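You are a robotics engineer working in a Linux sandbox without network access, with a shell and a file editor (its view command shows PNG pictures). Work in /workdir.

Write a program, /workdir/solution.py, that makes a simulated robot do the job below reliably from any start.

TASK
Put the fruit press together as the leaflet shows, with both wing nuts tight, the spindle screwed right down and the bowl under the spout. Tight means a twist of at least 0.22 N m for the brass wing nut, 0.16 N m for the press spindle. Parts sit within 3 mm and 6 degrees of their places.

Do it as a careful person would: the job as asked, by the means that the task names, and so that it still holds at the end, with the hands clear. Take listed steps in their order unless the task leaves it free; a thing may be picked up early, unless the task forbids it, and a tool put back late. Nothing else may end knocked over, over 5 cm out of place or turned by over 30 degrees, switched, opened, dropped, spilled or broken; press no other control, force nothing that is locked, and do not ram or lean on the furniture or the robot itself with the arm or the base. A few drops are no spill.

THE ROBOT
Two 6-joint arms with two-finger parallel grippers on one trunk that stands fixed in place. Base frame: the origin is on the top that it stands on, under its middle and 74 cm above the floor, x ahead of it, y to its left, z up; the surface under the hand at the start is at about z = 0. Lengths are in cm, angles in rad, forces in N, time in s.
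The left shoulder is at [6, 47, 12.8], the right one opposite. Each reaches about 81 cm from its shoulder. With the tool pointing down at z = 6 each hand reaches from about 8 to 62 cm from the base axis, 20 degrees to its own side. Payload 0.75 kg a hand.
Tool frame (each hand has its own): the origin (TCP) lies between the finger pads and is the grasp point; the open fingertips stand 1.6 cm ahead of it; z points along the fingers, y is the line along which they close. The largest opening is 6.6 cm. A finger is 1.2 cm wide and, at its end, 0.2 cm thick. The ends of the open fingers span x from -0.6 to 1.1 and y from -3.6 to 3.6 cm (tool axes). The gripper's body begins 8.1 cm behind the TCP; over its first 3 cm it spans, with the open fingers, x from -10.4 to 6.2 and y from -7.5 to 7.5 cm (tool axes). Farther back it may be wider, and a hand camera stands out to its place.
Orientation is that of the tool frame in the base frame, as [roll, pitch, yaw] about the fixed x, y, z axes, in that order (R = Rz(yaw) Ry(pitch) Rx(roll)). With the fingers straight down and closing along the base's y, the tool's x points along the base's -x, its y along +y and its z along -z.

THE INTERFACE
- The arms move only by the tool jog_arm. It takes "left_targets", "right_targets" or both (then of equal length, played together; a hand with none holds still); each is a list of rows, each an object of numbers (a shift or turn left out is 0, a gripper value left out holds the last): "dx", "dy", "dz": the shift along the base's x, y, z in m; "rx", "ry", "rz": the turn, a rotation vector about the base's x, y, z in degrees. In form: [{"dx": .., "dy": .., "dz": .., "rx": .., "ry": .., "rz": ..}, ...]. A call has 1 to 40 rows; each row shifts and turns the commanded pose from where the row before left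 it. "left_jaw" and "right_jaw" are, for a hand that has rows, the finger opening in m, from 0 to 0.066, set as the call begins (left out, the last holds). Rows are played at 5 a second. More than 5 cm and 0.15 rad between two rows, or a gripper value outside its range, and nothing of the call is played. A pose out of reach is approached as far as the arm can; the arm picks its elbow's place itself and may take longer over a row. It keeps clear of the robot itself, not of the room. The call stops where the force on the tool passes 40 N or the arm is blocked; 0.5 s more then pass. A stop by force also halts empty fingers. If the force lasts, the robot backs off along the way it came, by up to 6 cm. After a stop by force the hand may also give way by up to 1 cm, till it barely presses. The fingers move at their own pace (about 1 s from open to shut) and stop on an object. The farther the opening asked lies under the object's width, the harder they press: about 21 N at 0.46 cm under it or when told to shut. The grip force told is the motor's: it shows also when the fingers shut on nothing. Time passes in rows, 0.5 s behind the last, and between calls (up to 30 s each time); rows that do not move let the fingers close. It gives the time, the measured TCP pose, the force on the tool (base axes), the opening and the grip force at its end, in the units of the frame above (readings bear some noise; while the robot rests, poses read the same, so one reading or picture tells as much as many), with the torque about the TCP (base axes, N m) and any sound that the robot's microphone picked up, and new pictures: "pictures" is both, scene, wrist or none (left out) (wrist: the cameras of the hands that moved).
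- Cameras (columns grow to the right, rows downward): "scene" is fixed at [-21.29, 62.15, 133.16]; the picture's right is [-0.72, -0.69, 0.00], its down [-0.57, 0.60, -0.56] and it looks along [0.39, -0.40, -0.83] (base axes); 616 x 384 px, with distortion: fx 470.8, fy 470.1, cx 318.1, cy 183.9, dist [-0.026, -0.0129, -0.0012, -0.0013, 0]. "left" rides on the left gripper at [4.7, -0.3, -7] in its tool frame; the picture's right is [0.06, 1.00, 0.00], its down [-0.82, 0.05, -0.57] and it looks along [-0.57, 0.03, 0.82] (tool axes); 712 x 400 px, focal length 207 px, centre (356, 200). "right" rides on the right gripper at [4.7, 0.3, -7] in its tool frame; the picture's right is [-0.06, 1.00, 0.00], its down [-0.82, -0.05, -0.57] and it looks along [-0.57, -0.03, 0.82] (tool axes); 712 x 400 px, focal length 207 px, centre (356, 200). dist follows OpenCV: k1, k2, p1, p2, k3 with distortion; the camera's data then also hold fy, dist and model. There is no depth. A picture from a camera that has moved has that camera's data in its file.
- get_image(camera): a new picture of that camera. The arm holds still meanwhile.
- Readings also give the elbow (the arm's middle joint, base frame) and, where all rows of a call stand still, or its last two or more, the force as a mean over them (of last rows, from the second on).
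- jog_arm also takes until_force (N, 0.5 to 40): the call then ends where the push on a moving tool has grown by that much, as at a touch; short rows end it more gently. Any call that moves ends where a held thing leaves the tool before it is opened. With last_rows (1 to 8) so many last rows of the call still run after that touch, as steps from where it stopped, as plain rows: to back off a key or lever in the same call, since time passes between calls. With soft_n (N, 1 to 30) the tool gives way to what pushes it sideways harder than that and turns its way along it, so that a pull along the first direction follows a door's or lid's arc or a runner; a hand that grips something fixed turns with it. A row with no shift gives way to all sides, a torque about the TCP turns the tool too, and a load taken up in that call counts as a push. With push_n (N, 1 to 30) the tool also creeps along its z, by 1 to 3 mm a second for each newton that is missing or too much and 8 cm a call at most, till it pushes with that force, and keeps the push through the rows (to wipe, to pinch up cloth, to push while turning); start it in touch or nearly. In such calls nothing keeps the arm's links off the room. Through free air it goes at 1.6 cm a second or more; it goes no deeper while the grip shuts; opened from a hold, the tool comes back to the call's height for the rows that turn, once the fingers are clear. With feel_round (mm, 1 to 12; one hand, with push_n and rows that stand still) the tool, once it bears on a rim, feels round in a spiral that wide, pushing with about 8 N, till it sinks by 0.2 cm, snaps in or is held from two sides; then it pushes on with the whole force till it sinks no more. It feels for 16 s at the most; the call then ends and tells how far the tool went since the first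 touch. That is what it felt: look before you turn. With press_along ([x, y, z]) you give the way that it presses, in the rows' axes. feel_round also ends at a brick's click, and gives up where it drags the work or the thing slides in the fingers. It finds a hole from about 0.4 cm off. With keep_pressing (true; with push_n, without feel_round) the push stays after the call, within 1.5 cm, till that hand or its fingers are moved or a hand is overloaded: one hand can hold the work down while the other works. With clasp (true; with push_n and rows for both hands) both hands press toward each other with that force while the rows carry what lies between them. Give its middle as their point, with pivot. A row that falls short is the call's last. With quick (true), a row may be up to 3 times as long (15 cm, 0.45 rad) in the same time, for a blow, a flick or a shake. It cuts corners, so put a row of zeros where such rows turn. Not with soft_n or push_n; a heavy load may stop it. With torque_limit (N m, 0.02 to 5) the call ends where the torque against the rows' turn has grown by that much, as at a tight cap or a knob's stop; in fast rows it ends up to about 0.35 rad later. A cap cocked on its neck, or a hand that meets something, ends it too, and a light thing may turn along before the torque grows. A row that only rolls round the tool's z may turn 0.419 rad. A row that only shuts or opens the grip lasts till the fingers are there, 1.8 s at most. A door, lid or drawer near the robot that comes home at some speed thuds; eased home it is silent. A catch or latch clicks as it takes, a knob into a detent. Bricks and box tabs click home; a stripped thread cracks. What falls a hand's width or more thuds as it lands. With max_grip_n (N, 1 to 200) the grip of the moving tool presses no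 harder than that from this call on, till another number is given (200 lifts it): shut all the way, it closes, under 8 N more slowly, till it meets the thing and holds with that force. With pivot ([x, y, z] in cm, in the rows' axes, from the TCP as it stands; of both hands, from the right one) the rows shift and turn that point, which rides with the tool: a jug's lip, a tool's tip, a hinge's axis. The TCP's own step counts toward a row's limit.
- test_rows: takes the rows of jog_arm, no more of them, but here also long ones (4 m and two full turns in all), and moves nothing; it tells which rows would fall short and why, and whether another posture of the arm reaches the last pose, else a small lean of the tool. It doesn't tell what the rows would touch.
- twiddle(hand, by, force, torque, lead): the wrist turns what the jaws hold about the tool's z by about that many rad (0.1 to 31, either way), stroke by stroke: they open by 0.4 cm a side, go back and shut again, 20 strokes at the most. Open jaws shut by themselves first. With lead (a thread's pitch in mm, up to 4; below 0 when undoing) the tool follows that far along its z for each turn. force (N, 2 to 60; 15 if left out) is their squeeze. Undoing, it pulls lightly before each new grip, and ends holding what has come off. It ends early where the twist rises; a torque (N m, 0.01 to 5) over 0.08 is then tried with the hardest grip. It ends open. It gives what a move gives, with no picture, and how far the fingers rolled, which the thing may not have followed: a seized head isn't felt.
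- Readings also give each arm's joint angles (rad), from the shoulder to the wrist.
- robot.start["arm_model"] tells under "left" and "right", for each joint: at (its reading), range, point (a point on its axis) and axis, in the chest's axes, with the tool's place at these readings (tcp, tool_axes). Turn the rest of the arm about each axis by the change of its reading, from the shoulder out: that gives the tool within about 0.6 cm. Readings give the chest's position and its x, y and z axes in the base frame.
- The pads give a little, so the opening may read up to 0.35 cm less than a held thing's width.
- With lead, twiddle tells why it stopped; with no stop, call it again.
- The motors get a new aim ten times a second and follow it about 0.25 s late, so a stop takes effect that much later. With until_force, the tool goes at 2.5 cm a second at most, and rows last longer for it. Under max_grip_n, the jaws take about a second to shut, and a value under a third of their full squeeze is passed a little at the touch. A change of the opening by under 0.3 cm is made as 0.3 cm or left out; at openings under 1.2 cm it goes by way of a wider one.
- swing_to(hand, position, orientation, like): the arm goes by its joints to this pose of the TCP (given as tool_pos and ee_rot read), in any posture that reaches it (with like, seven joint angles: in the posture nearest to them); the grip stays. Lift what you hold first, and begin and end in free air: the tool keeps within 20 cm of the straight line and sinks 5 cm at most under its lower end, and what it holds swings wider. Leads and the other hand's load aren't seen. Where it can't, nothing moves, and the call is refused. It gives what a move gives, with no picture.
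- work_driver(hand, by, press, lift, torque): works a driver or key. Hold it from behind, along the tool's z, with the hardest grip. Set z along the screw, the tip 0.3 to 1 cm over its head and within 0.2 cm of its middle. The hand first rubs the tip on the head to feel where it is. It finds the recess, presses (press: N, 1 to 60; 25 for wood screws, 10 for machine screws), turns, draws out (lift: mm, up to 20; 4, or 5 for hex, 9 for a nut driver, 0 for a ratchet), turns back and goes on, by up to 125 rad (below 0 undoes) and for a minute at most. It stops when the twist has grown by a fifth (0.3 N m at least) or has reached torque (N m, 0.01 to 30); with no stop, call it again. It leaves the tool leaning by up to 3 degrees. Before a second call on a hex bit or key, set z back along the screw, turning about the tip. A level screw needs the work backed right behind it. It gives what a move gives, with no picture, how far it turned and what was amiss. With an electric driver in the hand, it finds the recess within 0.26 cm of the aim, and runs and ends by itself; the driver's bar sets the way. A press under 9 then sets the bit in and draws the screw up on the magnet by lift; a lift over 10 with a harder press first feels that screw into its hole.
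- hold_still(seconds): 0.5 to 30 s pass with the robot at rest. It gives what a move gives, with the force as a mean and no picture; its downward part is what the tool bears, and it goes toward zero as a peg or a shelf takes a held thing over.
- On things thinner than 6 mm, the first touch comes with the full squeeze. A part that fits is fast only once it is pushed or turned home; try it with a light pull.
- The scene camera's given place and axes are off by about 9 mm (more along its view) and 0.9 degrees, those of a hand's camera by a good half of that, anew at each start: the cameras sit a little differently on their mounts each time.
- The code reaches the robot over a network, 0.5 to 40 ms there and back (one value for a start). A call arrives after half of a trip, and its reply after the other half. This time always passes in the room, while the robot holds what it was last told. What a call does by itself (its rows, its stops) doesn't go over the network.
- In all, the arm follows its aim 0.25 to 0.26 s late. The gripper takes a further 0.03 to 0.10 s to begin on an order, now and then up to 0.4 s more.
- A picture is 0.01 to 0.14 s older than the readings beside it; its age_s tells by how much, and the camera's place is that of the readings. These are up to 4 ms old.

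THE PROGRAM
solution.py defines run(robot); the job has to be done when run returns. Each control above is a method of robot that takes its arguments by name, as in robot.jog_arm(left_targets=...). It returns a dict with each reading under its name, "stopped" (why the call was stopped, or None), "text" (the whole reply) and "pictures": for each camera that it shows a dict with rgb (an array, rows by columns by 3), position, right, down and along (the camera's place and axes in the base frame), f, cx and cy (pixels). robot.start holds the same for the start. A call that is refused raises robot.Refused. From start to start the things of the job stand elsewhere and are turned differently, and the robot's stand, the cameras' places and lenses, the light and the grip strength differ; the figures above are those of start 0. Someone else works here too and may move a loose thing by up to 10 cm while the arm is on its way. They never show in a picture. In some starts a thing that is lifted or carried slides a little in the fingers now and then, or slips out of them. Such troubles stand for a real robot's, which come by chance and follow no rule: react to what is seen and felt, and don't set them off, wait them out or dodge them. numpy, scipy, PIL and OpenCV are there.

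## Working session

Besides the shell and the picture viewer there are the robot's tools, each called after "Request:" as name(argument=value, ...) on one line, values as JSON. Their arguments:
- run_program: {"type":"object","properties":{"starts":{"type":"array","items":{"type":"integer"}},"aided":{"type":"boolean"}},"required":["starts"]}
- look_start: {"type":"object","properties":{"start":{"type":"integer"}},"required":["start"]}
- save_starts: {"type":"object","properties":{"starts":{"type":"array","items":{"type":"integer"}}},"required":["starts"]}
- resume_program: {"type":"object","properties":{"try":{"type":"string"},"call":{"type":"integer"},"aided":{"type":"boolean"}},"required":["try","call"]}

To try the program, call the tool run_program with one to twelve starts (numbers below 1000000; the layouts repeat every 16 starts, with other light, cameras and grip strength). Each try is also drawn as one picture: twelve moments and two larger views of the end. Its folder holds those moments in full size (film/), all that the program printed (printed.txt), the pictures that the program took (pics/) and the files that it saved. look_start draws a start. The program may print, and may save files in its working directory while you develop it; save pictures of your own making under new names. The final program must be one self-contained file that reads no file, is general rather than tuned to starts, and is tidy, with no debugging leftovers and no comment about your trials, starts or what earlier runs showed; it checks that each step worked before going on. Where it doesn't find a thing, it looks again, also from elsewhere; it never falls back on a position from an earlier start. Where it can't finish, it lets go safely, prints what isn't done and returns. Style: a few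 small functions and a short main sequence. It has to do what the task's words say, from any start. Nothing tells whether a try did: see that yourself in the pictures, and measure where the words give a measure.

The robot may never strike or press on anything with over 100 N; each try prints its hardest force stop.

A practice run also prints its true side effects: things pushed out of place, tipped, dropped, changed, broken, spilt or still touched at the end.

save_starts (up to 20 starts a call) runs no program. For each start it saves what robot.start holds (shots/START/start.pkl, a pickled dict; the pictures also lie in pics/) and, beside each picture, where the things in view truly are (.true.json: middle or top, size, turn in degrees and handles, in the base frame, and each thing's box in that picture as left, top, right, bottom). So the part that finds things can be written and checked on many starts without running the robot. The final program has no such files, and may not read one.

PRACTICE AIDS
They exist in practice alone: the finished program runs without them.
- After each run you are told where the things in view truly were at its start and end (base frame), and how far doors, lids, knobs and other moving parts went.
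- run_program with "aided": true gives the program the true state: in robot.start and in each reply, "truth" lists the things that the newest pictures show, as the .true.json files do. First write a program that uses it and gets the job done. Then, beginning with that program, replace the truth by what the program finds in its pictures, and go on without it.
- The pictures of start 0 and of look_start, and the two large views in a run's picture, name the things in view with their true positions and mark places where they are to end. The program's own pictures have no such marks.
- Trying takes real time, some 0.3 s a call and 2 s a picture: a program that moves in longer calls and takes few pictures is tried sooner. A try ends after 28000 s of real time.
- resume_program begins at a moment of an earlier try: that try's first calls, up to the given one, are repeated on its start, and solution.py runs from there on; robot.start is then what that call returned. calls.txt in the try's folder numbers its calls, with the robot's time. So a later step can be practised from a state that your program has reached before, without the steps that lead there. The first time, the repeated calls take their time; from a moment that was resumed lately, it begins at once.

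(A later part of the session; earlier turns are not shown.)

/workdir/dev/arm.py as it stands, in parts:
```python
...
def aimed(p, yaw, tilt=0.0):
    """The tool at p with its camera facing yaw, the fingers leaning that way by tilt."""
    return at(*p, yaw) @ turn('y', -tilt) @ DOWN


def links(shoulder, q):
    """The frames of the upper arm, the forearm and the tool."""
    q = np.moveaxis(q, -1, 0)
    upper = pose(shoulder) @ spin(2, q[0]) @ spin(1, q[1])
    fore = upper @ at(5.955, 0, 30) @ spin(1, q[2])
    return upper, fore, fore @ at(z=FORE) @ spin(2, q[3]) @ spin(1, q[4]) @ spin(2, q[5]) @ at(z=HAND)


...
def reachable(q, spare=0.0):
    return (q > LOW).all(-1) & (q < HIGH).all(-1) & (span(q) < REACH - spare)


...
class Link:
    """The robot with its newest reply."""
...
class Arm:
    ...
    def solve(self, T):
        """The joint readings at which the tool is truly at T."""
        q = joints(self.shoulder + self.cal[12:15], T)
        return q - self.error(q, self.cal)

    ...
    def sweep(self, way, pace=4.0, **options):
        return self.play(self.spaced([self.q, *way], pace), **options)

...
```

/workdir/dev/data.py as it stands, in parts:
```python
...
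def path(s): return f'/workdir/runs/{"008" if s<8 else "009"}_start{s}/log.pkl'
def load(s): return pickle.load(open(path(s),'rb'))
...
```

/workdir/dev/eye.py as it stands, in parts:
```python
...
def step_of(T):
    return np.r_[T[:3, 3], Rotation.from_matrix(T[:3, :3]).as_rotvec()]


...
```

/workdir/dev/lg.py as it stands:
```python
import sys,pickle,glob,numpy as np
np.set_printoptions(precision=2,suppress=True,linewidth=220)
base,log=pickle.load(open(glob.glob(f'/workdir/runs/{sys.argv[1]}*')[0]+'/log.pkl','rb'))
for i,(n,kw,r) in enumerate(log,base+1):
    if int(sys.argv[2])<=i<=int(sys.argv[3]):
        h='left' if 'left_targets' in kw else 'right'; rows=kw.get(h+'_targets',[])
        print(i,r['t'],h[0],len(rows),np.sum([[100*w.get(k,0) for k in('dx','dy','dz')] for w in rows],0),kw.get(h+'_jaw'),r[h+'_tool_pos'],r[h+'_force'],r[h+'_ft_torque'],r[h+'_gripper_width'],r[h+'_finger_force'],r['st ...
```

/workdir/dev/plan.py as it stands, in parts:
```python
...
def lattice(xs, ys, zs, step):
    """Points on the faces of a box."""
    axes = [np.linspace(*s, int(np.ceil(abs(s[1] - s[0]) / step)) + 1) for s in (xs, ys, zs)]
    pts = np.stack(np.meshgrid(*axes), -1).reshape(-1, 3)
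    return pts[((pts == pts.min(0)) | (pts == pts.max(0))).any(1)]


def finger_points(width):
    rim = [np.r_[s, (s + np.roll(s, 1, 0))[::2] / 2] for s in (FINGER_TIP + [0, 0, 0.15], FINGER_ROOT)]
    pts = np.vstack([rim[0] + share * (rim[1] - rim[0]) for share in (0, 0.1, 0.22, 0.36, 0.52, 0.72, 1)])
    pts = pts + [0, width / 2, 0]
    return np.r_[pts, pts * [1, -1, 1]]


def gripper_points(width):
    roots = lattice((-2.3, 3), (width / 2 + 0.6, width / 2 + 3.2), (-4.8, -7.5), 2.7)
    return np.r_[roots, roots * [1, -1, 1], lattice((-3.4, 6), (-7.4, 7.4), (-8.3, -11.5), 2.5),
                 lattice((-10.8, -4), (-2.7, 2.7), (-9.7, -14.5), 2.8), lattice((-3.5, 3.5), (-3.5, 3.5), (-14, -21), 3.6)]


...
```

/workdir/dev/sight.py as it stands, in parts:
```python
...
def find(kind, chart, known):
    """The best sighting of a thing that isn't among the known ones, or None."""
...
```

View /workdir/start0/pics/000_scene.png

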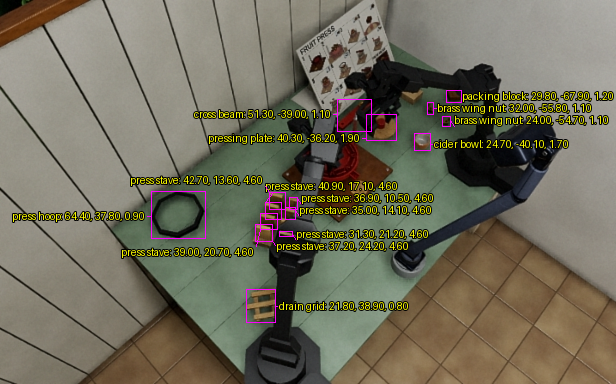

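```bash
cd /workdir/dev; python3 - <<'E'
import pickle,glob,re,collections
for d in sorted(glob.glob('/workdir/runs/025_*')):
    base,log=pickle.load(open(d+'/log.pkl','rb'))
    last=-9
    for i,(n,kw,r) in enumerate(log,base+1):
        for l in r['text'].split('\n'):
            if 'out of reach' in l and 'body' not in l:
                h=l.split()[0]
                print(d[-6:],i,len(kw.get(h+'_targets',[])),l[l.find(': row'):][:170],r[h+'_joint angles'])
E
cat > exp_rows.py <<'E'
from job import *
import pickle
def rows_for(arm,q):
    poses=np.r_[[arm.aim],links(arm.shoulder,np.linspace(arm.q,q,13)[1:])[2]]
    return [dict(zip(('dx','dy','dz','rx','ry','rz'),np.r_[(b[:3,3]-a[:3,3])/100,np.degrees(step_of(b@inv(a))[3:])].tolist())) for a,b in zip(poses,poses[1:])]
def run(robot):
    link=Link(robot); arms=[Arm(link,n) for n in('left','right')]
    for a in arms: a.sweep([a.solve(aimed((24,a.side*49,30),0))])
    rng=np.random.default_rng(int(robot.start['right_tool_pos'][0]*100)); out=[]
    while len(out)<500:
        a=arms[len(out)%2]
        ang=rng.uniform(-110,110); r=rng.uniform(8,34)
        p=a.shoulder*[1,1,0]+[r*np.cos(np.radians(ang)),r*np.sin(np.radians(ang)),rng.choice([1.5,3,7,12,20])]
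        if len(out)%5==4: p=np.array([rng.uniform(0,25),rng.uniform(-25,25),rng.choice([1.5,7,20,30])])
        T=aimed(p,rng.uniform(-180,180),rng.choice([-20,-8,0,8,16,24,32,40,48,56])); q=a.solve(T)
        if not reachable(q): continue
        try: t=robot.test_rows(**{a.name+'_targets':rows_for(a,q)})
        except robot.Refused as e: t=dict(text='REF '+str(e))
        out.append((a.name,a.q,q,t['text']))
    pickle.dump(out,open('rows.pkl','wb'))
    print(t.keys()); print([o[3][:400] for o in out[:6]])
E
cat > ../solution.py <<'E'
import sys; sys.path.insert(0,'/workdir/dev')
from exp_rows import run
E
```

```text
start2 878 29 : row 28 (row 28: the arm is stretched; short by 0.3 cm and 0.052 rad) [0.967, 0.789, 0.0, 0.225, 0.01, 2.105, 2.34]
start2 888 30 : row 22 (row 22: the arm is stretched; short by 0.2 cm and 0.07 rad) [0.986, 0.796, 0.0, 0.22, -0.026, 2.112, 1.478]
start2 899 30 : row 22 (row 22: the arm is stretched; short by 0.2 cm and 0.07 rad) [0.976, 0.813, 0.0, 0.211, -0.005, 2.121, 1.426]
start2 909 30 : row 21 (row 21: the arm is stretched; short by 0.2 cm and 0.122 rad) [0.995, 0.789, 0.0, 0.255, -0.049, 2.093, 1.171]
start2 920 30 : row 21 (row 21: the arm is stretched; short by 0.3 cm and 0.122 rad) [0.99, 0.782, 0.0, 0.253, -0.03, 2.098, 1.122]
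start2 930 30 : row 23 (row 23: the arm is stretched; short by 0.2 cm and 0.122 rad) [0.981, 0.782, 0.0, 0.281, 0.0, 2.075, 1.276]
start3 1033 30 : row 22 (row 22: the arm is stretched; short by 0.2 cm and 0.07 rad) [0.812, 0.761, 0.0, 0.223, 0.044, 2.133, 0.038]
start3 1045 30 : row 16 (row 16: joint 5 at its end (1 is at the shoulder); short by 0.2 cm and 0.07 rad) [0.855, 0.742, 0.0, 0.257, -0.079, 2.135, -0.744]
start3 1056 30 : row 18 (row 18: the arm is stretched; short by 0.2 cm and 0.122 rad) [0.843, 0.771, 0.0, 0.227, -0.031, 2.15, -0.545]
start3 1068 30 : row 22 (row 22: joint 5 at its end (1 is at the shoulder); short by 0.2 cm and 0.07 rad) [0.817, 0.747, 0.0, 0.271, 0.028, 2.129, 0.023]
start3 1078 30 : row 21 (row 21: joint 5 at its end (1 is at the shoulder); short by 0.2 cm and 0.122 rad) [0.826, 0.778, 0.0, 0.223, 0.005, 2.161, -0.173]
start3 1089 30 : row 23 (row 23: joint 5 at its end (1 is at the shoulder); short by 0.3 cm and 0.122 rad) [0.822, 0.754, 0.0, 0.279, 0.016, 2.136, 0.079]
start3 1101 30 : row 19 (row 19: joint 5 at its end (1 is at the shoulder); short by 0.2 cm and 0.07 rad) [0.845, 0.78, 0.0, 0.248, -0.044, 2.147, -0.374]
start3 1112 30 : row 22 (row 22: joint 5 at its end (1 is at the shoulder); short by 0.2 cm and 0.122 rad) [0.82, 0.796, 0.0, 0.244, 0.028, 2.162, -0.042]
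start4 1037 34 : row 15 (row 15: the arm is stretched; short by 0.2 cm and 0.122 rad) [0.846, 0.857, 0.0, 0.206, 0.234, 1.796, -0.595]
start4 1044 4 : row 1 (row 1: the arm is stretched; short by 0.6 cm and 0.052 rad) [0.955, 0.84, 0.0, 0.201, -0.052, 1.848, 2.602]
start4 1073 34 : row 15 (row 15: the arm is stretched; short by 0.2 cm and 0.122 rad) [0.885, 0.852, 0.0, 0.291, 0.15, 1.759, -0.312]
start4 1082 28 : row 16 (row 16: the arm is stretched; short by 0.2 cm and 0.122 rad) [0.916, 0.883, 0.0, 0.229, 0.044, 1.805, -1.438]
```

Request:
run_program(starts=[0,1])

```text
start 0: the program ran to its end; ended at 9 s after 502 calls; force stops 0; side effects: none; picture: runs/026_start0/film.png
truly, at the start (base frame, cm): press stave middle [31.3, 21.2, 4.6], turned -63.0 degrees; press stave middle [33.2, 17.6, 4.6], turned -63.0 degrees; press stave middle [35.0, 14.1, 4.6], turned -63.0 degrees; press stave middle [36.9, 10.5, 4.6], turned -63.0 degrees; press stave middle [37.2, 24.2, 4.6], turned -63.0 degrees; press stave middle [39.0, 20.7, 4.6], turned -63.0 degrees; press stave middle [40.9, 17.1, 4.6], turned -63.0 degrees; press stave middle [42.7, 13.6, 4.6], turned -63.0 degrees; press hoop middle [64.4, 37.8, 0.9], turned 166.0 degrees; drain grid middle [21.8, 38.9, 0.8], turned -126.0 degrees; pressing plate middle [40.3, -36.2, 1.9], turned -7.0 degrees; packing block middle [29.8, -67.9, 1.2], turned -42.0 degrees; cross beam middle [51.3, -39.0, 1.1], turned -88.0 degrees; cider bowl middle [24.7, -40.1, 1.7], turned -91.0 degrees; brass wing nut middle [24.0, -54.7, 1.1], turned -91.0 degrees; brass wing nut middle [32.0, -55.8, 1.1], turned 142.0 degrees
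truly, at the end (base frame, cm): press stave middle [31.3, 21.2, 4.6], turned -63.0 degrees; press stave middle [33.2, 17.6, 4.6], turned -63.0 degrees; press stave middle [35.0, 14.1, 4.6], turned -63.0 degrees; press stave middle [36.9, 10.5, 4.6], turned -63.0 degrees; press stave middle [37.2, 24.2, 4.6], turned -63.0 degrees; press stave middle [39.0, 20.7, 4.6], turned -63.0 degrees; press stave middle [40.9, 17.1, 4.6], turned -63.0 degrees; press stave middle [42.7, 13.6, 4.6], turned -63.0 degrees; press hoop middle [64.4, 37.8, 0.9], turned 166.0 degrees; drain grid middle [21.8, 38.9, 0.8], turned -126.0 degrees; pressing plate middle [40.3, -36.2, 1.9], turned -7.0 degrees; packing block middle [29.8, -67.9, 1.2], turned -42.0 degrees; cross beam middle [51.3, -39.0, 1.1], turned -88.0 degrees; cider bowl middle [24.7, -40.1, 1.7], turned -91.0 degrees; brass wing nut middle [24.0, -54.7, 1.1], turned -91.0 degrees; brass wing nut middle [32.0, -55.8, 1.1], turned 142.0 degrees
dict_keys(['stopped', 'text', 'every row is in reach', 'pictures'])
['every row is in reach', 'every row is in reach', 'every row is in reach', 'every row is in reach', 'every row is in reach', 'every row is in reach']

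start 1: the program ran to its end; ended at 14 s after 502 calls; force stops 0; side effects: none; picture: runs/026_start1/film.png
truly, at the start (base frame, cm): press stave middle [42.4, 32.4, 4.6], turned -105.0 degrees; press stave middle [41.4, 28.5, 4.6], turned -105.0 degrees; press stave middle [40.3, 24.7, 4.6], turned -105.0 degrees; press stave middle [39.3, 20.8, 4.6], turned -105.0 degrees; press stave middle [48.7, 30.7, 4.6], turned -105.0 degrees; press stave middle [47.7, 26.9, 4.6], turned -105.0 degrees; press stave middle [46.7, 23.0, 4.6], turned -105.0 degrees; press stave middle [45.7, 19.1, 4.6], turned -105.0 degrees; press hoop middle [47.1, 50.9, 0.9], turned -51.0 degrees; drain grid middle [18.1, 26.7, 0.8], turned -98.0 degrees; pressing plate middle [32.1, -23.4, 1.9], turned -95.0 degrees; packing block middle [18.3, -36.0, 1.2], turned 93.0 degrees; cross beam middle [46.8, -31.1, 1.1], turned -88.0 degrees; cider bowl middle [12.2, -13.3, 1.7], turned 104.0 degrees; brass wing nut middle [24.4, -41.3, 1.1], turned 131.0 degrees; brass wing nut middle [30.7, -56.7, 1.1], turned 124.0 degrees
truly, at the end (base frame, cm): press stave middle [42.4, 32.4, 4.6], turned -105.0 degrees; press stave middle [41.4, 28.5, 4.6], turned -105.0 degrees; press stave middle [40.3, 24.7, 4.6], turned -105.0 degrees; press stave middle [39.3, 20.8, 4.6], turned -105.0 degrees; press stave middle [48.7, 30.7, 4.6], turned -105.0 degrees; press stave middle [47.7, 26.9, 4.6], turned -105.0 degrees; press stave middle [46.7, 23.0, 4.6], turned -105.0 degrees; press stave middle [45.7, 19.1, 4.6], turned -105.0 degrees; press hoop middle [47.1, 50.9, 0.9], turned -51.0 degrees; drain grid middle [18.1, 26.7, 0.8], turned -98.0 degrees; pressing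 plate middle [32.1, -23.4, 1.9], turned -95.0 degrees; packing block middle [18.3, -36.0, 1.2], turned 93.0 degrees; cross beam middle [46.8, -31.1, 1.1], turned -88.0 degrees; cider bowl middle [12.2, -13.3, 1.7], turned 104.0 degrees; brass wing nut middle [24.4, -41.3, 1.1], turned 131.0 degrees; brass wing nut middle [30.7, -56.7, 1.1], turned 124.0 degrees
dict_keys(['stopped', 'text', 'every row is in reach', 'pictures'])
['every row is in reach', 'every row is in reach', 'every row is in reach', 'every row is in reach', 'every row is in reach', 'every row is in reach']
```

```bash
cd /workdir/dev; cat > r1.py <<'E'
import pickle,re,collections
from job import *
L=sum((pickle.load(open(f'/workdir/runs/026_start{k}/rows.pkl','rb')) for k in(0,1)),[])
c=collections.Counter(re.sub(r'[-\d.]+','#',o[3])[:170] for o in L)
for k,v in c.most_common(12): print(v,repr(k))
for o in L:
    if 'body' in o[3]:
        sh=np.array([6,47 if o[0]=='left' else -47,12.8]); T=links(sh,o[2])[2]
        m=[1,1 if o[0]=='left' else -1,1]
        print(o[0][0],((T[:3,3]-sh*[1,1,0])*m).round(0),(T[:3,2]*m).round(1),(T[:3,0]*m).round(1),o[2],re.findall(r'row (\d+): ([^;]*); short by ([\d.]+)',o[3])[:1]) if np.random.rand()<.25 else 0
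E
python3 r1.py
```

```text
899 'every row is in reach'
17 "left hand would fall short: row # (row #: the arm would meet the robot's body; short by # cm and # rad; no clear posture reaches the last pose from here; it does with the"
17 "right hand would fall short: row #, # (row #: the arm would meet the robot's body; short by # cm and # rad; no clear posture reaches the last pose from here)"
14 "left hand would fall short: row #, # (row #: the arm would meet the robot's body; short by # cm and # rad; no clear posture reaches the last pose from here)"
13 "right hand would fall short: row # (row #: the arm would meet the robot's body; short by # cm and # rad; no clear posture reaches the last pose from here; it does with th"
9 "left hand would fall short: row # (row #: the arm would meet the robot's body; short by # cm and # rad; no clear posture reaches the last pose from here)"
7 "right hand would fall short: row # (row #: the arm would meet the robot's body; short by # cm and # rad; no clear posture reaches the last pose from here)"
7 "right hand would fall short: row #, #, # (row #: the arm would meet the robot's body; short by # cm and # rad; no clear posture reaches the last pose from here)"
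5 "left hand would fall short: row #, #, # (row #: the arm would meet the robot's body; short by # cm and # rad; no clear posture reaches the last pose from here)"
4 "left hand would fall short: row #, # (row #: the arm would meet the robot's body; short by # cm and # rad; no clear posture reaches the last pose from here; it does with "
4 "right hand would fall short: row #, # (row #: the arm would meet the robot's body; short by # cm and # rad; no clear posture reaches the last pose from here; it does with"
2 "left hand would fall short: row #, #, #, # (row #: the arm would meet the robot's body; short by # cm and # rad; no clear posture reaches the last pose from here)"
r [ 5. 10.  7.] [-0.5  0.2 -0.8] [ 0.8 -0.4 -0.5] [-0.36 -0.45  2.69 -0.41  1.34  2.51] [('11', "the arm would meet the robot's body", '1.3')]
l [  1. -56.   7.] [ 0.1 -0.1 -1. ] [ 0.5 -0.9  0.1] [-1.58  0.71  1.02  0.07  1.29  2.62] [('12', "the arm would meet the robot's body", '1.0')]
r [15.  4.  2.] [-0.   0.6 -0.8] [ 0.  -0.8 -0.6] [ 0.48 -0.07  2.71 -0.7   1.03  2.64] [('12', "the arm would meet the robot's body", '2.2')]
l [  0. -43.   2.] [-0.2  0.2 -1. ] [ 0.5 -0.8 -0.3] [-1.5   0.57  1.49 -0.15  1.32  2.66] [('12', "the arm would meet the robot's body", '3.0')]
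r [ 5. 12.  2.] [ 0.5 -0.4 -0.8] [-0.6  0.5 -0.6] [-1.83 -0.02  2.64  0.44  1.15 -2.81] [('11', "the arm would meet the robot's body", '1.0')]
l [ -3. -47.   2.] [ 0.   0.1 -1. ] [0.2 1.  0.1] [-1.65  0.62  1.38  0.02  1.28  0.16] [('12', "the arm would meet the robot's body", '7.7')]
l [8. 2. 7.] [-0.4  0.1 -0.9] [ 0.9 -0.2 -0.4] [-0.02 -0.48  2.65  0.1   1.38 -2.94] [('11', "the arm would meet the robot's body", '1.0')]
r [ -2. -15.   3.] [-0.6  0.2 -0.8] [ 0.7 -0.2 -0.6] [ 1.06 -0.05  2.6   0.49  1.19 -2.71] [('12', "the arm would meet the robot's body", '2.9')]
l [ 2. 10.  7.] [-0.5 -0.2 -0.8] [ 0.8  0.3 -0.5] [ 0.88 -0.33  2.6   0.25  1.39 -2.77] [('11', "the arm would meet the robot's body", '1.3')]
r [17. -5.  3.] [ 0.2  0.3 -0.9] [-0.5 -0.7 -0.4] [ 0.77 -0.3   2.69 -0.54  0.89  2.1 ] [('12', "the arm would meet the robot's body", '1.4')]
l [ -5. -48.   7.] [-0.1  0.  -1. ] [-1.   0.2  0.1] [-1.62  0.51  1.38 -0.14  1.28 -1.39] [('12', "the arm would meet the robot's body", '3.7')]
r [ 5. 10.  7.] [ 0.3 -0.3 -0.9] [-0.6  0.7 -0.4] [-1.59 -0.49  2.65  0.29  1.31 -2.53] [('11', "the arm would meet the robot's body", '1.3')]
r [11. -5.  2.] [-0.4 -0.4 -0.8] [ 0.6  0.6 -0.5] [-0.1  -0.12  2.67  0.36  1.09 -2.76] [('10', "the arm would meet the robot's body", '0.7')]
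l [ 8. 13.  2.] [-0.4  0.3 -0.8] [ 0.7 -0.5 -0.5] [ 0.4  -0.16  2.71  0.55  1.   -2.56] [('11', "the arm would meet the robot's body", '2.4')]
l [11. -9.  3.] [-0.2 -0.3 -0.9] [ 0.5  0.7 -0.4] [-0.19 -0.35  2.73 -0.45  1.    2.32] [('11', "the arm would meet the robot's body", '2.4')]
r [  4. -11.   7.] [-0.3  0.3 -0.9] [ 0.7 -0.6 -0.4] [ 1.02 -0.36  2.56  0.1   1.35 -2.93] [('11', "the arm would meet the robot's body", '1.0')]
r [9. 8. 7.] [-0.3  0.1 -1. ] [ 0.9 -0.3 -0.3] [-0.4  -0.55  2.65 -0.2   1.25  2.47] [('11', "the arm would meet the robot's body", '0.9')]
r [12.  7.  7.] [ 0.1 -0.1 -1. ] [ 0.7 -0.7  0.1] [-0.72 -0.63  2.68  0.16  1.1   1.51] [('11', "the arm would meet the robot's body", '0.8')]
r [  1. -46.   7.] [ 0.4 -0.7 -0.6] [-0.3  0.5 -0.8] [ 1.79  0.23  2.19 -1.74  0.59  2.24] [('12', "the arm would meet the robot's body", '3.1')]
l [ 9. -3.  7.] [-0.1 -0.3 -1. ] [ 0.4  0.9 -0.3] [ 0.2  -0.71  2.74 -0.24  1.28  2.27] [('11', "the arm would meet the robot's body", '1.0')]
r [ 4. 14.  3.] [-0.1 -0.  -1. ] [-1.  -0.2  0.1] [-1.14 -0.41  2.71 -0.14  0.94 -0.82] [('11', "the arm would meet the robot's body", '0.5')]
r [  2. -49.   2.] [ 0.5 -0.1 -0.8] [-0.8  0.2 -0.5] [ 1.75  0.59  1.55 -0.65  1.05  1.82] [('12', "the arm would meet the robot's body", '5.8')]
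r [10.  2. 12.] [ 0.1  0.7 -0.7] [-0.1 -0.7 -0.7] [ 0.99 -0.51  2.67 -0.5   1.68  2.57] [('11', "the arm would meet the robot's body", '0.7')]
r [3. 9. 3.] [ 0.4 -0.5 -0.8] [-0.5  0.6 -0.6] [-1.88 -0.1   2.66  0.27  1.26 -2.91] [('10', "the arm would meet the robot's body", '1.8')]
r [ 8. -8.  2.] [ 0.1  0.4 -0.9] [-0.2 -0.9 -0.4] [ 1.18 -0.24  2.72 -0.27  1.03  2.72] [('10', "the arm would meet the robot's body", '2.5')]
r [11. -1.  2.] [-0.2  0.4 -0.9] [ 0.4 -0.8 -0.4] [ 0.5  -0.25  2.72 -0.26  1.04  2.74] [('10', "the arm would meet the robot's body", '1.6')]
l [ 6. 11.  7.] [ 0.2 -0.1 -1. ] [-0.8  0.5 -0.3] [ 1.47 -0.62  2.69 -0.27  1.2   2.15] [('11', "the arm would meet the robot's body", '1.2')]
r [  4. -59.   2.] [ 0.3 -0.2 -0.9] [ 0.8 -0.5  0.3] [ 1.59  0.84  1.   -0.33  1.13 -2.02] [('12', "the arm would meet the robot's body", '1.7')]
l [15. -4.  2.] [-0.1  0.3 -1. ] [ 0.3 -0.9 -0.3] [-0.52 -0.22  2.65  0.22  0.94 -2.58] [('11', "the arm would meet the robot's body", '0.6')]
r [8. 5. 7.] [-0.4  0.5 -0.8] [ 0.5 -0.6 -0.6] [ 0.28 -0.34  2.68 -0.34  1.44  2.76] [('11', "the arm would meet the robot's body", '1.4')]
l [  7. -11.   7.] [ 0.   0.1 -1. ] [0.3 0.9 0.1] [-1.17 -0.59  2.66  0.1   1.18  0.67] [('11', "the arm would meet the robot's body", '0.7')]
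l [-3. 14.  2.] [-0.1 -0.1 -1. ] [-0.4 -0.9  0.1] [ 1.65 -0.31  2.7   0.1   0.87  0.49] [('12', "the arm would meet the robot's body", '0.4')]
```

```bash
cd /workdir/dev; cat > r1.py <<'E'
import pickle,re,collections
from job import *
L=sum((pickle.load(open(f'/workdir/runs/026_start{k}/rows.pkl','rb')) for k in(0,1)),[])
G=np.r_[gripper_points(6.6),finger_points(6.6)]
def seg(p,a,b):
    t=np.clip((p-a)@(b-a)/((b-a)@(b-a)),0,1); return np.linalg.norm(p-a-t[:,None]*(b-a),axis=1).min()
R=[]
for o in L:
    sh=np.array([6,47 if o[0]=='left' else -47,12.8]); up,fo,T=links(sh,o[2]); P=put(T,G)
    bad='body' in o[3]; rows=re.findall(r'row ([\d, ]+) \(',o[3])
    last=bad and '12' in rows[0]
    R.append([last,bad,seg(P,sh*[1,1,0],sh),seg(P,sh,put(up,(0,0,25))),seg(P,np.zeros(3),np.array([0,0,150.])),o[2][2],abs(o[2][5]),o[2][4]])
R=np.array(R,float)
near=R[:,4]>12
print('bad but not last',(R[:,1]>R[:,0]).sum())
A=R[near&(R[:,0]==R[:,1])]
print('far from mast: bad sorted by base dist');B=A[A[:,0]>0];print(B[np.argsort(-np.minimum(B[:,2],B[:,3]))][:14,2:])
B=A[A[:,0]==0];print('good');print(B[np.argsort(np.minimum(B[:,2],B[:,3]))][:14,2:])
A=R[~near];print('mast');print(np.sort(A[A[:,0]>0][:,4]),np.sort(A[A[:,0]==0][:,4])[:20])
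for q in([-0.047,0,2.632,0.88,1.105,-2.656],):
    sh=np.array([6,-47,12.8]); up,fo,T=links(sh,np.array(q)); P=put(T,G); print(seg(P,sh*[1,1,0],sh),seg(P,sh,put(up,(0,0,25))))
E
python3 r1.py
```

```text
bad but not last 1
far from mast: bad sorted by base dist
[[10.63 10.66 52.17  2.56  2.58  1.08]
 [10.56 11.73 49.32  2.5   2.85  1.25]
 [ 9.97  9.99 22.6   2.69  1.75  0.77]
 [ 9.78  9.78 35.55  2.69  2.1   0.89]
 [ 9.74  9.99 22.35  2.63  2.45  0.95]
 [ 9.68  9.72 26.36  2.49  2.75  1.46]
 [ 9.67  9.99 29.68  2.67  2.86  1.15]
 [ 9.53  9.84 21.95  2.61  2.62  1.05]
 [ 9.34  9.87 43.6   2.61  2.79  1.16]
 [ 9.27  9.57 36.01  2.65  2.58  0.94]
 [ 8.93  9.01 24.71  2.6   2.71  1.19]
 [ 8.99  8.92 24.96  2.63  2.67  1.38]
 [ 8.92  9.6  40.6   2.48  2.93  1.47]
 [ 8.8   9.7  30.13  2.51  2.95  1.29]]
good
[[ 4.68  4.63 46.48  2.62  1.    1.45]
 [ 4.82  4.82 40.69  2.75  0.45  1.3 ]
 [ 4.93  4.93 40.78  2.62  1.57  1.43]
 [ 5.49  5.21 37.99  2.7   1.09  1.25]
 [ 5.24  5.24 38.99  2.62  2.36  1.58]
 [ 5.31  5.31 47.39  2.63  0.64  1.48]
 [ 5.34  5.34 47.97  2.61  1.96  1.47]
 [ 5.35  5.35 41.82  2.61  1.53  1.41]
 [ 5.41  5.41 48.28  2.54  2.69  1.63]
 [ 7.41  5.44 34.65  2.64  2.8   1.34]
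 [ 5.46  5.46 34.87  2.58  2.75  1.58]
 [ 5.53  5.5  47.    2.59  0.89  1.46]
 [ 6.02  5.84 28.73  2.68  0.78  1.32]
 [ 7.14  5.96 47.78  2.6   2.24  2.02]]
mast
[0.09 0.11 0.17 0.22 0.24 0.37 0.38 0.52 0.52 0.61 0.64 0.64 0.9  0.99 1.06 1.13 1.41 1.64 1.75 1.77 3.1 ] [0.37 0.5  0.62 0.7  0.75 0.9  0.93 0.97 1.12 1.13 1.21 1.31 1.42 1.45 1.45 1.46 1.53 1.62 1.71 1.72]
11.572398970317913 11.565067474908036
```

```bash
cd /workdir/dev; cat >> r1.py <<'E'
Q=np.array([o[2] for o in L]+[[-0.047,0,2.635,0.88,1.105,-2.656]]); y=np.r_[R[:,0]>0,True]; ok=np.r_[near&(R[:,0]==R[:,1]),True]
Q,y=Q[ok],y[ok]; T=links(np.array([0,0,12.8]),Q)[2]; d0=np.r_[R[:,2],11.5][ok]
res=[]
for x in range(-24,10,2):
  for z in range(-24,2,2):
    P=T[:,:3,:3]@np.array([x,0,z])+T[:,:3,3]
    for h in (0,4,8,12,16):
        d=np.linalg.norm(P-np.c_[np.zeros((len(P),2)),np.clip(P[:,2],0,h)],axis=1)
        thr=d[y&(d0>6.5)].max(); res.append((((d<=thr)&~y).sum(),x,z,h,thr))
res.sort(); print(res[:8]); print(y.sum(),(~y).sum(),'d0<6.5 good',((d0<6.5)&~y).sum())
print('rule',[(e,r,((Q[:,2]>e)&(abs(Q[:,5])>r)&~y).sum(),(y&(d0>6.5)&~((Q[:,2]>e)&(abs(Q[:,5])>r))).sum()) for e in(2.4,2.45) for r in (1.5,1.7,2)])
E
python3 r1.py | tail -3
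```

```text
[(np.int64(65), -2, -10, 12, np.float64(18.946456050495836)), (np.int64(66), 4, -2, 0, np.float64(19.78555089513823)), (np.int64(68), 0, -8, 8, np.float64(19.18654112783149)), (np.int64(75), 2, -6, 4, np.float64(20.109435015251506)), (np.int64(75), 2, -4, 4, np.float64(19.295164360558374)), (np.int64(76), -2, -12, 12, np.float64(19.833222204831994)), (np.int64(76), 2, -8, 8, np.float64(19.406083508954048)), (np.int64(78), 4, -6, 4, np.float64(20.21352954957035))]
80 760 d0<6.5 good 17
rule [(2.4, 1.5, np.int64(163), np.int64(7)), (2.4, 1.7, np.int64(141), np.int64(9)), (2.4, 2, np.int64(107), np.int64(11)), (2.45, 1.5, np.int64(132), np.int64(7)), (2.45, 1.7, np.int64(114), np.int64(9)), (2.45, 2, np.int64(86), np.int64(11))]
```

```bash
cd /workdir/dev; cat >> r1.py <<'E'
res=[]
left=np.r_[[o[0]=='left' for o in L],False][ok]
for name,G in (('all',np.r_[gripper_points(6.6),finger_points(6.6)]),('body',gripper_points(6.6)),('rail',lattice((-3.4, 6), (-7.4, 7.4), (-8.3, -11.5), 2.5))):
  P=np.einsum('nij,kj->nki',T[:,:3,:3],G)+T[:,None,:3,3]
  for r in (0,3,6,9,12):
    for h in (0,2,4,6,8,10):
      for cx in (-2,0,2):
       for shape in 'cb':
        rad=np.hypot(P[...,0]-cx,P[...,1]) if shape=='c' else np.maximum(abs(P[...,0]-cx),abs(P[...,1]))
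        d=np.hypot(np.maximum(rad-r,0),np.maximum(P[...,2]-h,0)).min(1)
        thr=d[y].max(); res.append((int(((d<=thr)&~y).sum()),name,shape,r,h,cx,round(float(thr),1)))
res.sort(); print(res[:12])
E
python3 r1.py | tail -1
```

```text
[(73, 'all', 'c', 0, 8, 0, 11.7), (83, 'body', 'c', 0, 10, 2, 10.6), (84, 'all', 'c', 0, 6, -2, 13.7), (85, 'all', 'b', 0, 10, 0, 9.9), (86, 'body', 'c', 0, 10, 0, 11.6), (86, 'rail', 'c', 0, 10, 2, 12.0), (91, 'all', 'c', 3, 10, 0, 8.7), (94, 'all', 'c', 3, 8, -2, 10.6), (96, 'all', 'c', 0, 10, 2, 10.4), (101, 'body', 'c', 0, 8, -2, 13.9), (102, 'all', 'b', 0, 10, 2, 9.8), (105, 'body', 'c', 0, 8, 0, 13.1)]
```

```bash
cd /workdir; python3 dev/rep.py 025 0 3 4; for r in 025_start0 025_start3 024_start3; do echo $r; n=$(grep -m1 'held thing left' runs/$r/notes.txt | sed 's/\].*//;s/\[//'); cd dev; python3 lg.py $r $((n-5)) $((n+1)) | cut -c1-150; cd ..; done
```

```text
025_start0 grl16 R8 plR8 blR8 stl0 R16w R40 l8 R0 R48 l0 R8 l0 R8(2) l0 R0 L32(2) hol8 R8 R8 R10
   97 plate SLID 0.5 [ 0.4 0.1 2.9 -0.1 0. 0. ] 0.7 [ 0.8 -0. 4.5 -0.4 0.1 -0.4] hang -2.0 t1
   121 block SLID 0.59 [ 0.7 0. 1.9 0. 0.1 -0.1] 0.74 [ 0.4 0.1 2.7 -0.2 3.6 -0.3] hang -1.4 t1
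   321 stave SLID 0.54 [ 0.6 0.1 0.3 0.1 -0. 0. ] 0.64 [0.5 0. 2.6 0.2 0.4 0.1] hang -4.1 t0
   368 stave SLID 0.51 [0.5 0.1 0.1 0.1 0.1 0.1] 0.71 [ 0.9 0.2 5.7 0.3 -0.3 -0. ] hang -4.3 t1
   443 stave SLID 0.49 [-2. -0.1 0.1 -0.2 -0. -0. ] 0.63 [ 5.7 0.1 15.5 -0.2 4.6 -0.3] hang -5.4 t1
   446 stave SLID 0.6 [ 0.1 -0. -0.2 0. -0. -0. ] 0.63 [ 2. 0.1 -1.4 -0.4 -3.4 -0.3] hang -5.4 t1
   496 hoop MISHAP stopped in row 14 (right hand): the held thing left the tool [15.54 9.02 12.4 ] T [13.5 13.4 0.9] y168 t0 f0.0
   506 hoop RELOCATE hoop [11.51 15.2 10.7 ] (array([12.5 , 13.76, 0.85]), array([ 0., -0., 1.])) T [13.5 13.4 0.9] y168 t0 f0.0
   527 hoop SLID 0.6 [ 0. -0. 0. 0.1 -0. 0. ] 0.64 [-0. -0.1 0.2 1.2 -0.4 0.1] hang -2.0 t1
   532 hoop MISHAP not in place
   543 hoop MISHAP the fingers missed the hoop [33.3 -6.95 18.44] T [ 41. -10. 13.9] y158 t0 f13.0
   592 hoop RELOCATE hoop [40.2 -9.29 14.32] None T [ 41. -10. 13.9] y158 t0 f13.0
025_start3 grL16 L8 plR40(5) blL32 stL16w L32 L0 L8 L0 L8 L24 L8 hoL8 ber8 L8 nuR24 s14 r0 L8 s18 spR27 L28 s11 boR24(2)
   30 grid MISHAP stopped in row 23 (left hand): the held thing left the tool [32.3 30.62 17.46] T [29.6 32.5 0.8] y14 t0 f0.0
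   36 grid RELOCATE grid [32. 30.61 16. ] (array([29.09, 33.01, 0.78]), array([0., 0., 1.])) T [29.6 32.5 0.8] y14 t0 f0.0
   161 stave SLID 0.41 [ 0.2 0.2 0.4 -0.2 0. 0.1] 0.66 [ 1. 0.2 5.2 -0.7 -1.4 0.5] hang -4.5 t3
   292 stave SLID 0.58 [-0.2 -0. -0.1 -0.7 0.5 -0.1] 0.62 [-1.8 0.1 1. -0.7 2.2 -0.2] hang -3.7 t0
   321 stave SLID 0.67 [ 0.1 -0.1 -0.2 0.1 0. 0.1] 0.71 [ 1.7 -0.4 -1.1 -0. -2. 0.4] hang -3.8 t2
   861 spindle SLID 0.51 [-0.1 0.1 -0. 0. 0. -0. ] 0.54 [-3.1 0.1 2.7 0.2 -2.5 -0. ] 
   879 spindle SLID 0.5 [-0.1 0. -0. 0. 0. -0. ] 0.54 [-1.6 -0. 1.4 0.2 -1.3 0.1] 
   969 spindle MISHAP the spindle does not go in [40.05 10.3 22.94] 
   972 spindle SLID 0.54 [-0.2 -0. 0.1 -0. 0. 0. ] 0.59 [ 1.5 -0. -1.8 0. 2.5 0.2] 
025_start4 grL16 L16(2) plR16 blR24 stL32w R16(3) L16 l8 R24(2) L24 L16 L8(2) L32(2) L8 hoL8 beR32 nuR8(2) s13 R48 s13 spR29(4) R21(2) s15 boR24
   22 grid MISHAP the grid is not where it was [29.37 25.53 5.01] T [35.4 22.6 0.8] y-133 t0 f0.0
   26 grid RELOCATE grid [30.06 26.01 0.78] (array([35.32, 22.81, 0.78]), array([-0., 0., 1.])) T [35.4 22.6 0.8] y-133 t0 f0.0
   76 plate SLID 0.53 [ 0.2 0. -0.2 0. -0. -0. ] 0.6 [ 0.8 0.1 -0.3 0.2 -1.7 0.2] hang -1.8 t1
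   141 stave MISHAP not in place
   255 stave SLID 0.57 [ 0.1 0.1 -0.5 0.1 0. 0. ] 0.63 [ 0.9 0.2 -2.3 0.4 -0.4 0.1] hang -3.9 t0
   361 stave SLID 0.65 [ 0. -0. 0.1 -0. 0. 0. ] 0.68 [ 1.9 -0.2 -1.1 -0.2 -1.8 0.2] hang -3.8 t3
   399 stave SLID 0.58 [ 0.1 0. -0.2 -0.2 0.1 0.3] 0.64 [-0. -0.5 -0.1 -0.3 0.7 1.3] hang -4.1 t1
   827 spindle SLID 0.48 [ 0.2 -0.1 -0. 0.1 0. -0.1] 0.51 [ 0.6 -0.6 -0.7 1.2 1.4 -0.5] hang -0.3 t0
   844 spindle SLID 0.44 [ 1.3 -0.1 0.7 0.1 0. -0.1] 0.48 [ 1.8 -0.1 0.1 1. 1.5 -0.3] hang -0.5 t1
   855 spindle SLID 0.42 [ 0.1 -0.2 -0.1 0. -0. -0.1] 0.48 [ 4.6 0.1 -4. -0. 2.7 0.3] hang -0.5 t3
   867 spindle !! '' None ['heard: thud, thud']
   868 spindle MISHAP the spindle is not where it was put [38.04 0.53 23.32] T [ 38.6 -46.7 1.1] y176 t90 f0.0
   897 spindle RELOCATE spindle [41.21 0.2 22.58] (array([ 39.28, -46.41, 1.16]), array([ 0.06, 1. , -0.03])) T [ 38.6 -46.7 1.1] y176 t90 f0.0
   913 spindle SLID 0.34 [-0.3 -0.3 0.1 -0.3 0.2 0.9] 0.54 [ 3.2 -0.1 -0.7 0.6 -4.7 0.3] hang -1.1 t89
   919 spindle SLID 0.6 [-0.2 -0. 0.4 -0.2 0.1 -0.1] 0.66 [-1. -0.1 2.3 -1.6 -0.5 -0.4] hang -2.6 t2
   926 spindle SLID 0.52 [-0.9 0. 0.1 -0.1 0.1 0.1] 0.67 [-0.7 0. -0.2 0.2 3.3 0.2] hang -2.7 t0
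   1035 spindle !! '' stopped in row 2 (left hand): the force on the tool passed its limit at 44 N (the readings are from after the stop) []
025_start0
491 1023.4 r 3 [ 0.03  0.08 -0.35] None [16.04, 10.71, 2.72] [-0.3, 0.8, 1.3] [-0.04, 0.05, -0.04] 2.81 0.0 None
492 1024.5 r 1 [0 0 0] 0.0 [16.09, 10.68, 2.61] [-1.2, 0.5, 4.4] [-0.12, -0.05, -0.06] 1.13 21.0 None
493 1025.4 r 2 [0 0 0] None [16.09, 10.68, 2.61] [-0.9, -0.1, 4.9] [-0.05, -0.06, -0.09] 1.13 21.2 None
494 1027.3 r 7 [-0.49  0.46  3.51] None [16.1, 10.35, 3.33] [-0.1, 0.9, -4.6] [-0.15, -0.14, -0.05] 1.13 20.9 None
495 1028.0 r 1 [0 0 0] None [16.1, 10.36, 3.37] [0.1, 0.9, -4.2] [-0.11, -0.18, -0.03] 1.13 20.7 None
496 1032.7 r 39 [ 28.42 -27.56  12.9 ] None [15.93, 9.73, 12.4] [-0.4, -4.6, -0.8] [-0.07, -0.05, 0.05] 0.0 16.2 stopped in row 14 (right hand): the h
497 1033.8 r 3 [0 0 0] None [15.78, 9.76, 12.38] [-0.2, -3.5, 0.8] [-0.1, -0.01, 0.01] 0.0 16.0 None
025_start3
25 77.1 l 3 [ 0.08  0.04 -0.31] None [22.38, 41.04, 2.18] [1.4, -0.4, 1.9] [-0.02, 0.09, -0.01] 3.21 0.0 None
26 78.0 l 1 [0 0 0] 0.0 [22.33, 41.07, 2.15] [1.4, -0.7, 2.6] [0.04, 0.08, 0.03] 1.3 21.9 None
27 78.9 l 2 [0 0 0] None [22.33, 41.07, 2.15] [1.7, -1.4, 5.4] [0.03, 0.04, 0.04] 1.3 22.5 None
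28 80.9 l 7 [ 0.48 -0.39  2.49] None [22.34, 40.99, 4.15] [0.2, -0.5, -2.6] [-0.04, -0.06, -0.01] 1.3 21.5 None
29 81.6 l 1 [0 0 0] None [22.36, 40.98, 4.16] [-0.9, -1.4, -2.5] [-0.04, -0.06, 0.02] 1.3 22.4 None
30 88.0 l 40 [ 11.45 -18.76  27.68] None [32.6, 29.67, 17.39] [-0.4, 0.2, -0.6] [0.0, 0.01, -0.01] 0.0 17.6 stopped in row 23 (left hand): the held th
31 89.1 l 3 [0 0 0] None [32.6, 29.67, 17.39] [-0.1, -0.2, 0.0] [0.0, 0.02, 0.04] 0.0 16.6 None
024_start3
25 78.0 l 3 [ 0.04  0.12 -0.35] None [22.22, 41.19, 2.09] [1.3, -1.0, 0.8] [-0.01, 0.02, 0.0] 3.21 0.1 None
26 79.2 l 3 [-0.05 -0.09 -0.01] None [22.17, 41.18, 1.99] [1.9, -0.5, 0.0] [0.01, 0.01, -0.03] 3.21 0.1 None
27 80.3 l 3 [ 0.16 -0.09 -0.02] None [22.25, 41.19, 1.98] [1.8, 0.1, 0.8] [0.04, 0.05, 0.02] 3.21 0.0 None
28 81.4 l 1 [0 0 0] 0.0 [22.28, 41.19, 1.91] [2.2, -0.9, 0.7] [0.01, 0.13, 0.04] 1.3 21.9 None
29 82.4 l 2 [0 0 0] None [22.27, 41.19, 1.91] [3.0, -1.9, 1.0] [0.04, 0.13, 0.03] 1.3 22.4 None
30 84.0 l 7 [ 0.38 -0.35  2.62] None [22.2, 41.07, 4.23] [-0.3, 0.2, -2.9] [0.0, -0.11, 0.01] 0.0 17.0 stopped in row 7 (left hand): the held thing le
```

```bash
cd /workdir; awk -v a=850 -v b=1030 -F'[][]' '$2>=a && $2<=b' runs/025_start3/notes.txt | grep -v travel | cut -c1-170 | head -90
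```

```text
[850] spot spindle 0.55 [ 1.2  0.2 -0.7 -0.3  0.2 -0.1]
[855] at grasp [ 0.  -0.3  0.   0.   0.2  0.3] [ 5.9 -0.2 -1.7]
[857] width 1.32
[859] held 0.51 [ 0.3 -0.1 -0.8 -0.1 -0.6  0.1] 0.52 [-2.5 -0.1  2.  -0.  -5.1  0.4] 
[861] SLID 0.51 [-0.1  0.1 -0.   0.   0.  -0. ] 0.54 [-3.1  0.1  2.7  0.2 -2.5 -0. ] 
[861] press 0.48 [ 1.5  0.4  1.8  0.   0.  -0.1]
[863] hover [ 1.4 -0.6 -1.4 -0.2  0.  -0.4] 
[864] held 0.54 [-0.  0.  0. -0.  0. -0.] 0.55 [-0.   0.  -0.   0.   0.1  0. ] 
[864] press 0.54 [ 1.3  0.1  1.7  0.2  0.2 -0.1]
[869] hover [ 0.6  0.   3.   0.4  0.2 -0. ] 
[870] lower -0.15 [ 0.3  1.   6.1  0.6 -0.6  0.2] [2.2 4.6 3.9] 
[872] held 0.53 [-0. -0.  0.  0.  0. -0.] 0.54 [-1.6 -0.   1.5  0.1 -1.2 -0. ] 
[876] hover [-0.5  1.2  1.3  0.5 -0.9  0.4] 
[877] lower -0.15 [-0.3  2.   6.2  1.  -0.9  0.3] [0.  4.4 5.2] 
[879] SLID 0.5 [-0.1  0.  -0.   0.   0.  -0. ] 0.54 [-1.6 -0.   1.4  0.2 -1.3  0.1] 
[883] hover [ 0.1 -0.1  0.2  0.   0.3 -0.3] 
[884] lower -0.15 [ 1.   0.8  6.7  0.8 -0.5  0. ] [2.8 5.1 4. ] 
[886] held 0.54 [-0.  0.  0.  0.  0. -0.] 0.55 [-0.  -0.   0.   0.1  0.1  0. ] 
[890] hover [ 0.6  1.7  3.7 -0.2 -0.6 -0. ] 
[891] lower -0.15 [ 2.5  2.9  6.4  0.6 -0.6  0.1] [2.1 5.6 3.3] 
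[893] held 0.54 [-0.  0. -0. -0.  0.  0.] 0.55 [-0.   0.  -0.   0.1  0.2  0.1] 
[898] hover [ 0.1 -0.4  0.1 -0.4 -0.2 -0.1] 
[899] lower -0.15 [ 0.   0.7  6.8  0.7 -0.4  0.3] [2.4 6.5 2.9] 
[901] held 0.54 [-0. -0.  0.  0.  0.  0.] 0.54 [-0.1 -0.  -0.1  0.2  0.4  0.1] 
[905] hover [-0.3  0.5 -1.5 -0.3  0.5  0.5] 
[906] lower -0.15 [ 0.9  1.7  6.6  0.6 -0.5 -0.1] [2.4 5.  3.7] 
[908] held 0.55 [ 0. -0. -0. -0.  0.  0.] 0.54 [-0.   0.  -0.1  0.1  0.5  0.1] 
[911] hover [-0.1 -0.3 -1.2 -0.2  0.1  0. ] 
[912] lower -0.15 [ 1.1  0.4  6.9  0.7 -0.5 -0.1] [0.5 2.8 4.5] 
[914] held 0.54 [ 0. -0.  0.  0.  0.  0.] 0.55 [-0.   0.  -0.   0.2  0.4  0.1] 
[919] hover [-0.2  1.  -1.7 -0.2  0.4  0.5] 
[920] lower -0.15 [ 2.   1.4  6.4  0.5 -0.7  0.2] [2.5 5.  4.8] 
[922] held 0.55 [-0.  0. -0. -0.  0.  0.] 0.55 [-0.1  0.1 -0.   0.1  0.5  0.1] 
[927] hover [-3.5  2.1 -0.4  0.1 -0.1  0.3] 
[928] lower -0.15 [-1.3  3.8  7.   0.7 -0.7  0.5] [0.3 3.3 5.8] 
[930] held 0.55 [-0. -0. -0.  0.  0.  0.] 0.55 [-0.   0.  -0.1  0.2  0.5  0.1] 
[935] hover [-0.3 -0.2 -0.5 -0.4  0.2 -0.1] 
[936] lower -0.15 [ 0.7  1.6  6.5  0.5 -0.6  0.3] [2.  5.7 4.7] 
[938] held 0.55 [-0. -0.  0.  0.  0. -0.] 0.56 [-0.1  0.  -0.   0.2  0.5  0.1] 
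[943] hover [-0.4 -0.9 -0.6 -0.4 -0.2 -0. ] 
[944] lower -0.15 [ 1.5  1.5  6.9  1.  -0.9 -0.2] [0.7 2.6 3.9] 
[946] held 0.55 [-0. -0.  0.  0.  0. -0.] 0.54 [-0.1  0.  -0.   0.3  0.5  0.2] 
[950] hover [ 0.2 -0.4  2.4  0.4 -0.2 -0. ] 
[951] lower -0.15 [ 1.   1.4  6.6  1.  -0.5 -0.1] [ 0.2 -0.4  4.3] 
[953] held 0.55 [-0. -0.  0.  0.  0.  0.] 0.54 [-0.1  0.  -0.   0.1  0.6  0. ] 
[958] hover [ 0.4  0.9  2.3  0.9 -0.7 -0. ] 
[959] lower -0.15 [-0.4  2.   6.9  1.1 -0.6  0.2] [1.  1.4 3.7] 
[961] held 0.55 [-0.  0. -0.  0.  0. -0.] 0.55 [-0.1  0.  -0.1  0.1  0.6  0.1] 
[966] hover [ 0.8  1.   4.3 -0.1  0.1 -0. ] 
[967] lower -0.15 [ 1.3  2.4  6.2  0.6 -0.4 -0.1] [2.6 5.1 2.9] 
[969] held 0.55 [-0. -0.  0. -0.  0.  0.] 0.55 [-0.1  0.  -0.   0.1  0.6  0.1] 
[969] MISHAP the spindle does not go in [40.05 10.3  22.94] 
[972] SLID 0.54 [-0.2 -0.   0.1 -0.   0.   0. ] 0.59 [ 1.5 -0.  -1.8  0.   2.5  0.2] 
[974] hover [ 0.4 -1.2 -0.3  0.2  0.   0.1] 
[975] lower -0.1 [-0.   0.  -1.  -0.  -0.2  0.3] [-0.9 -5.3 -0.9] 
[978] spot spindle 0.57 [-5.   0.9 -2.5  0.2 -0.3  0.1]
[978] PLAN spindle 4.46 left 1.4 tilt 28 [ 0.   0.  18.3] True
[981] spot spindle 0.59 [-2.3  1.  -1.2  4.7 -2.2  0.5]
[983] spot spindle 0.63 [ 0.3  0.3 -0.7  5.3 -2.5 -0. ]
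[986] at grasp [ 0.7  0.7 -0.1  0.1  0.1  0. ] [ 0.3 -0.4  0.9]
[988] width 1.32
[990] held 0.64 [-0.  -0.   0.3  0.5  0.2 -0. ] 0.64 [-0.  -0.   0.3  0.5  0.3 -0. ] 
[993] held 0.61 [ 0.1 -0.  -0.2 -0.1  0.  -0.1] 0.61 [ 0.1 -0.  -0.1 -0.2  0.2 -0.1] 
[993] press 0.43 [-0.2  1.2  1.2 -0.1 -0.   0.1]
[995] hover [ 0.6 -0.6  1.5 -1.   0.1  0.3] 
[996] held 0.6 [ 0.   0.   0.  -0.1  0.  -0. ] 0.6 [ 0.   0.1  0.1 -0.2  0.1 -0.1] 
[996] press 0.43 [-0.7  0.5  0.3 -0.   0.1  0.4]
[1001] hover [-0.7 -1.  -0.9 -0.2 -0.2 -0.3] 
[1002] lower -0.15 [ 0.   1.4  0.8  0.5 -0.3 -0.2] [-2.   2.1  4.6] 
[1003] lower -0.3 [ 0.2  0.7  0.7 -0.5 -0.5  0. ] [-7.1 10.2  7. ] 
[1005] caught 0.29 [ 0.5  0.2 -4.1]
[1009] press 0.53 [-0.3  0.2  1.4  0.1  0.1  0.3]
[1009] measure spindle 0.63 [ 0.01  0.1  18.19] 21.41 0.86 
[1009] KEPT spindle0
[1011] press 0.5 [-0.2  0.   0.4 -0.2  0.3 -0. ]
[1011] measure spindle 0.62 [ 0.01 -0.03 18.2 ] 21.42 0.81 
[1018] fork 8 [-0.9  0.7 -3.7  0.2  0.8 -0.2] -70.51
[1019] turned 191.77 [  1.4  -1.2 -11.3] [ 2.2 -2.9  0.9] [-0.05, 0.0, 0.03] 2.75
[1023] press 0.5 [-0.2 -0.2 -0.1 -0.2  0.5  0. ]
[1023] measure spindle 0.59 [-0.04  0.03 17.83] -173.7 0.35 
[1029] fork 6 [-0.3 -0.4  0.8 -0.4  0.2 -0.3] -55.3
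[1030] turned 185.74 [ 2.6 -1.4 -7.4] [ 4.5 -3.2  1.9] [0.07, 0.03, 0.06] 2.83
```

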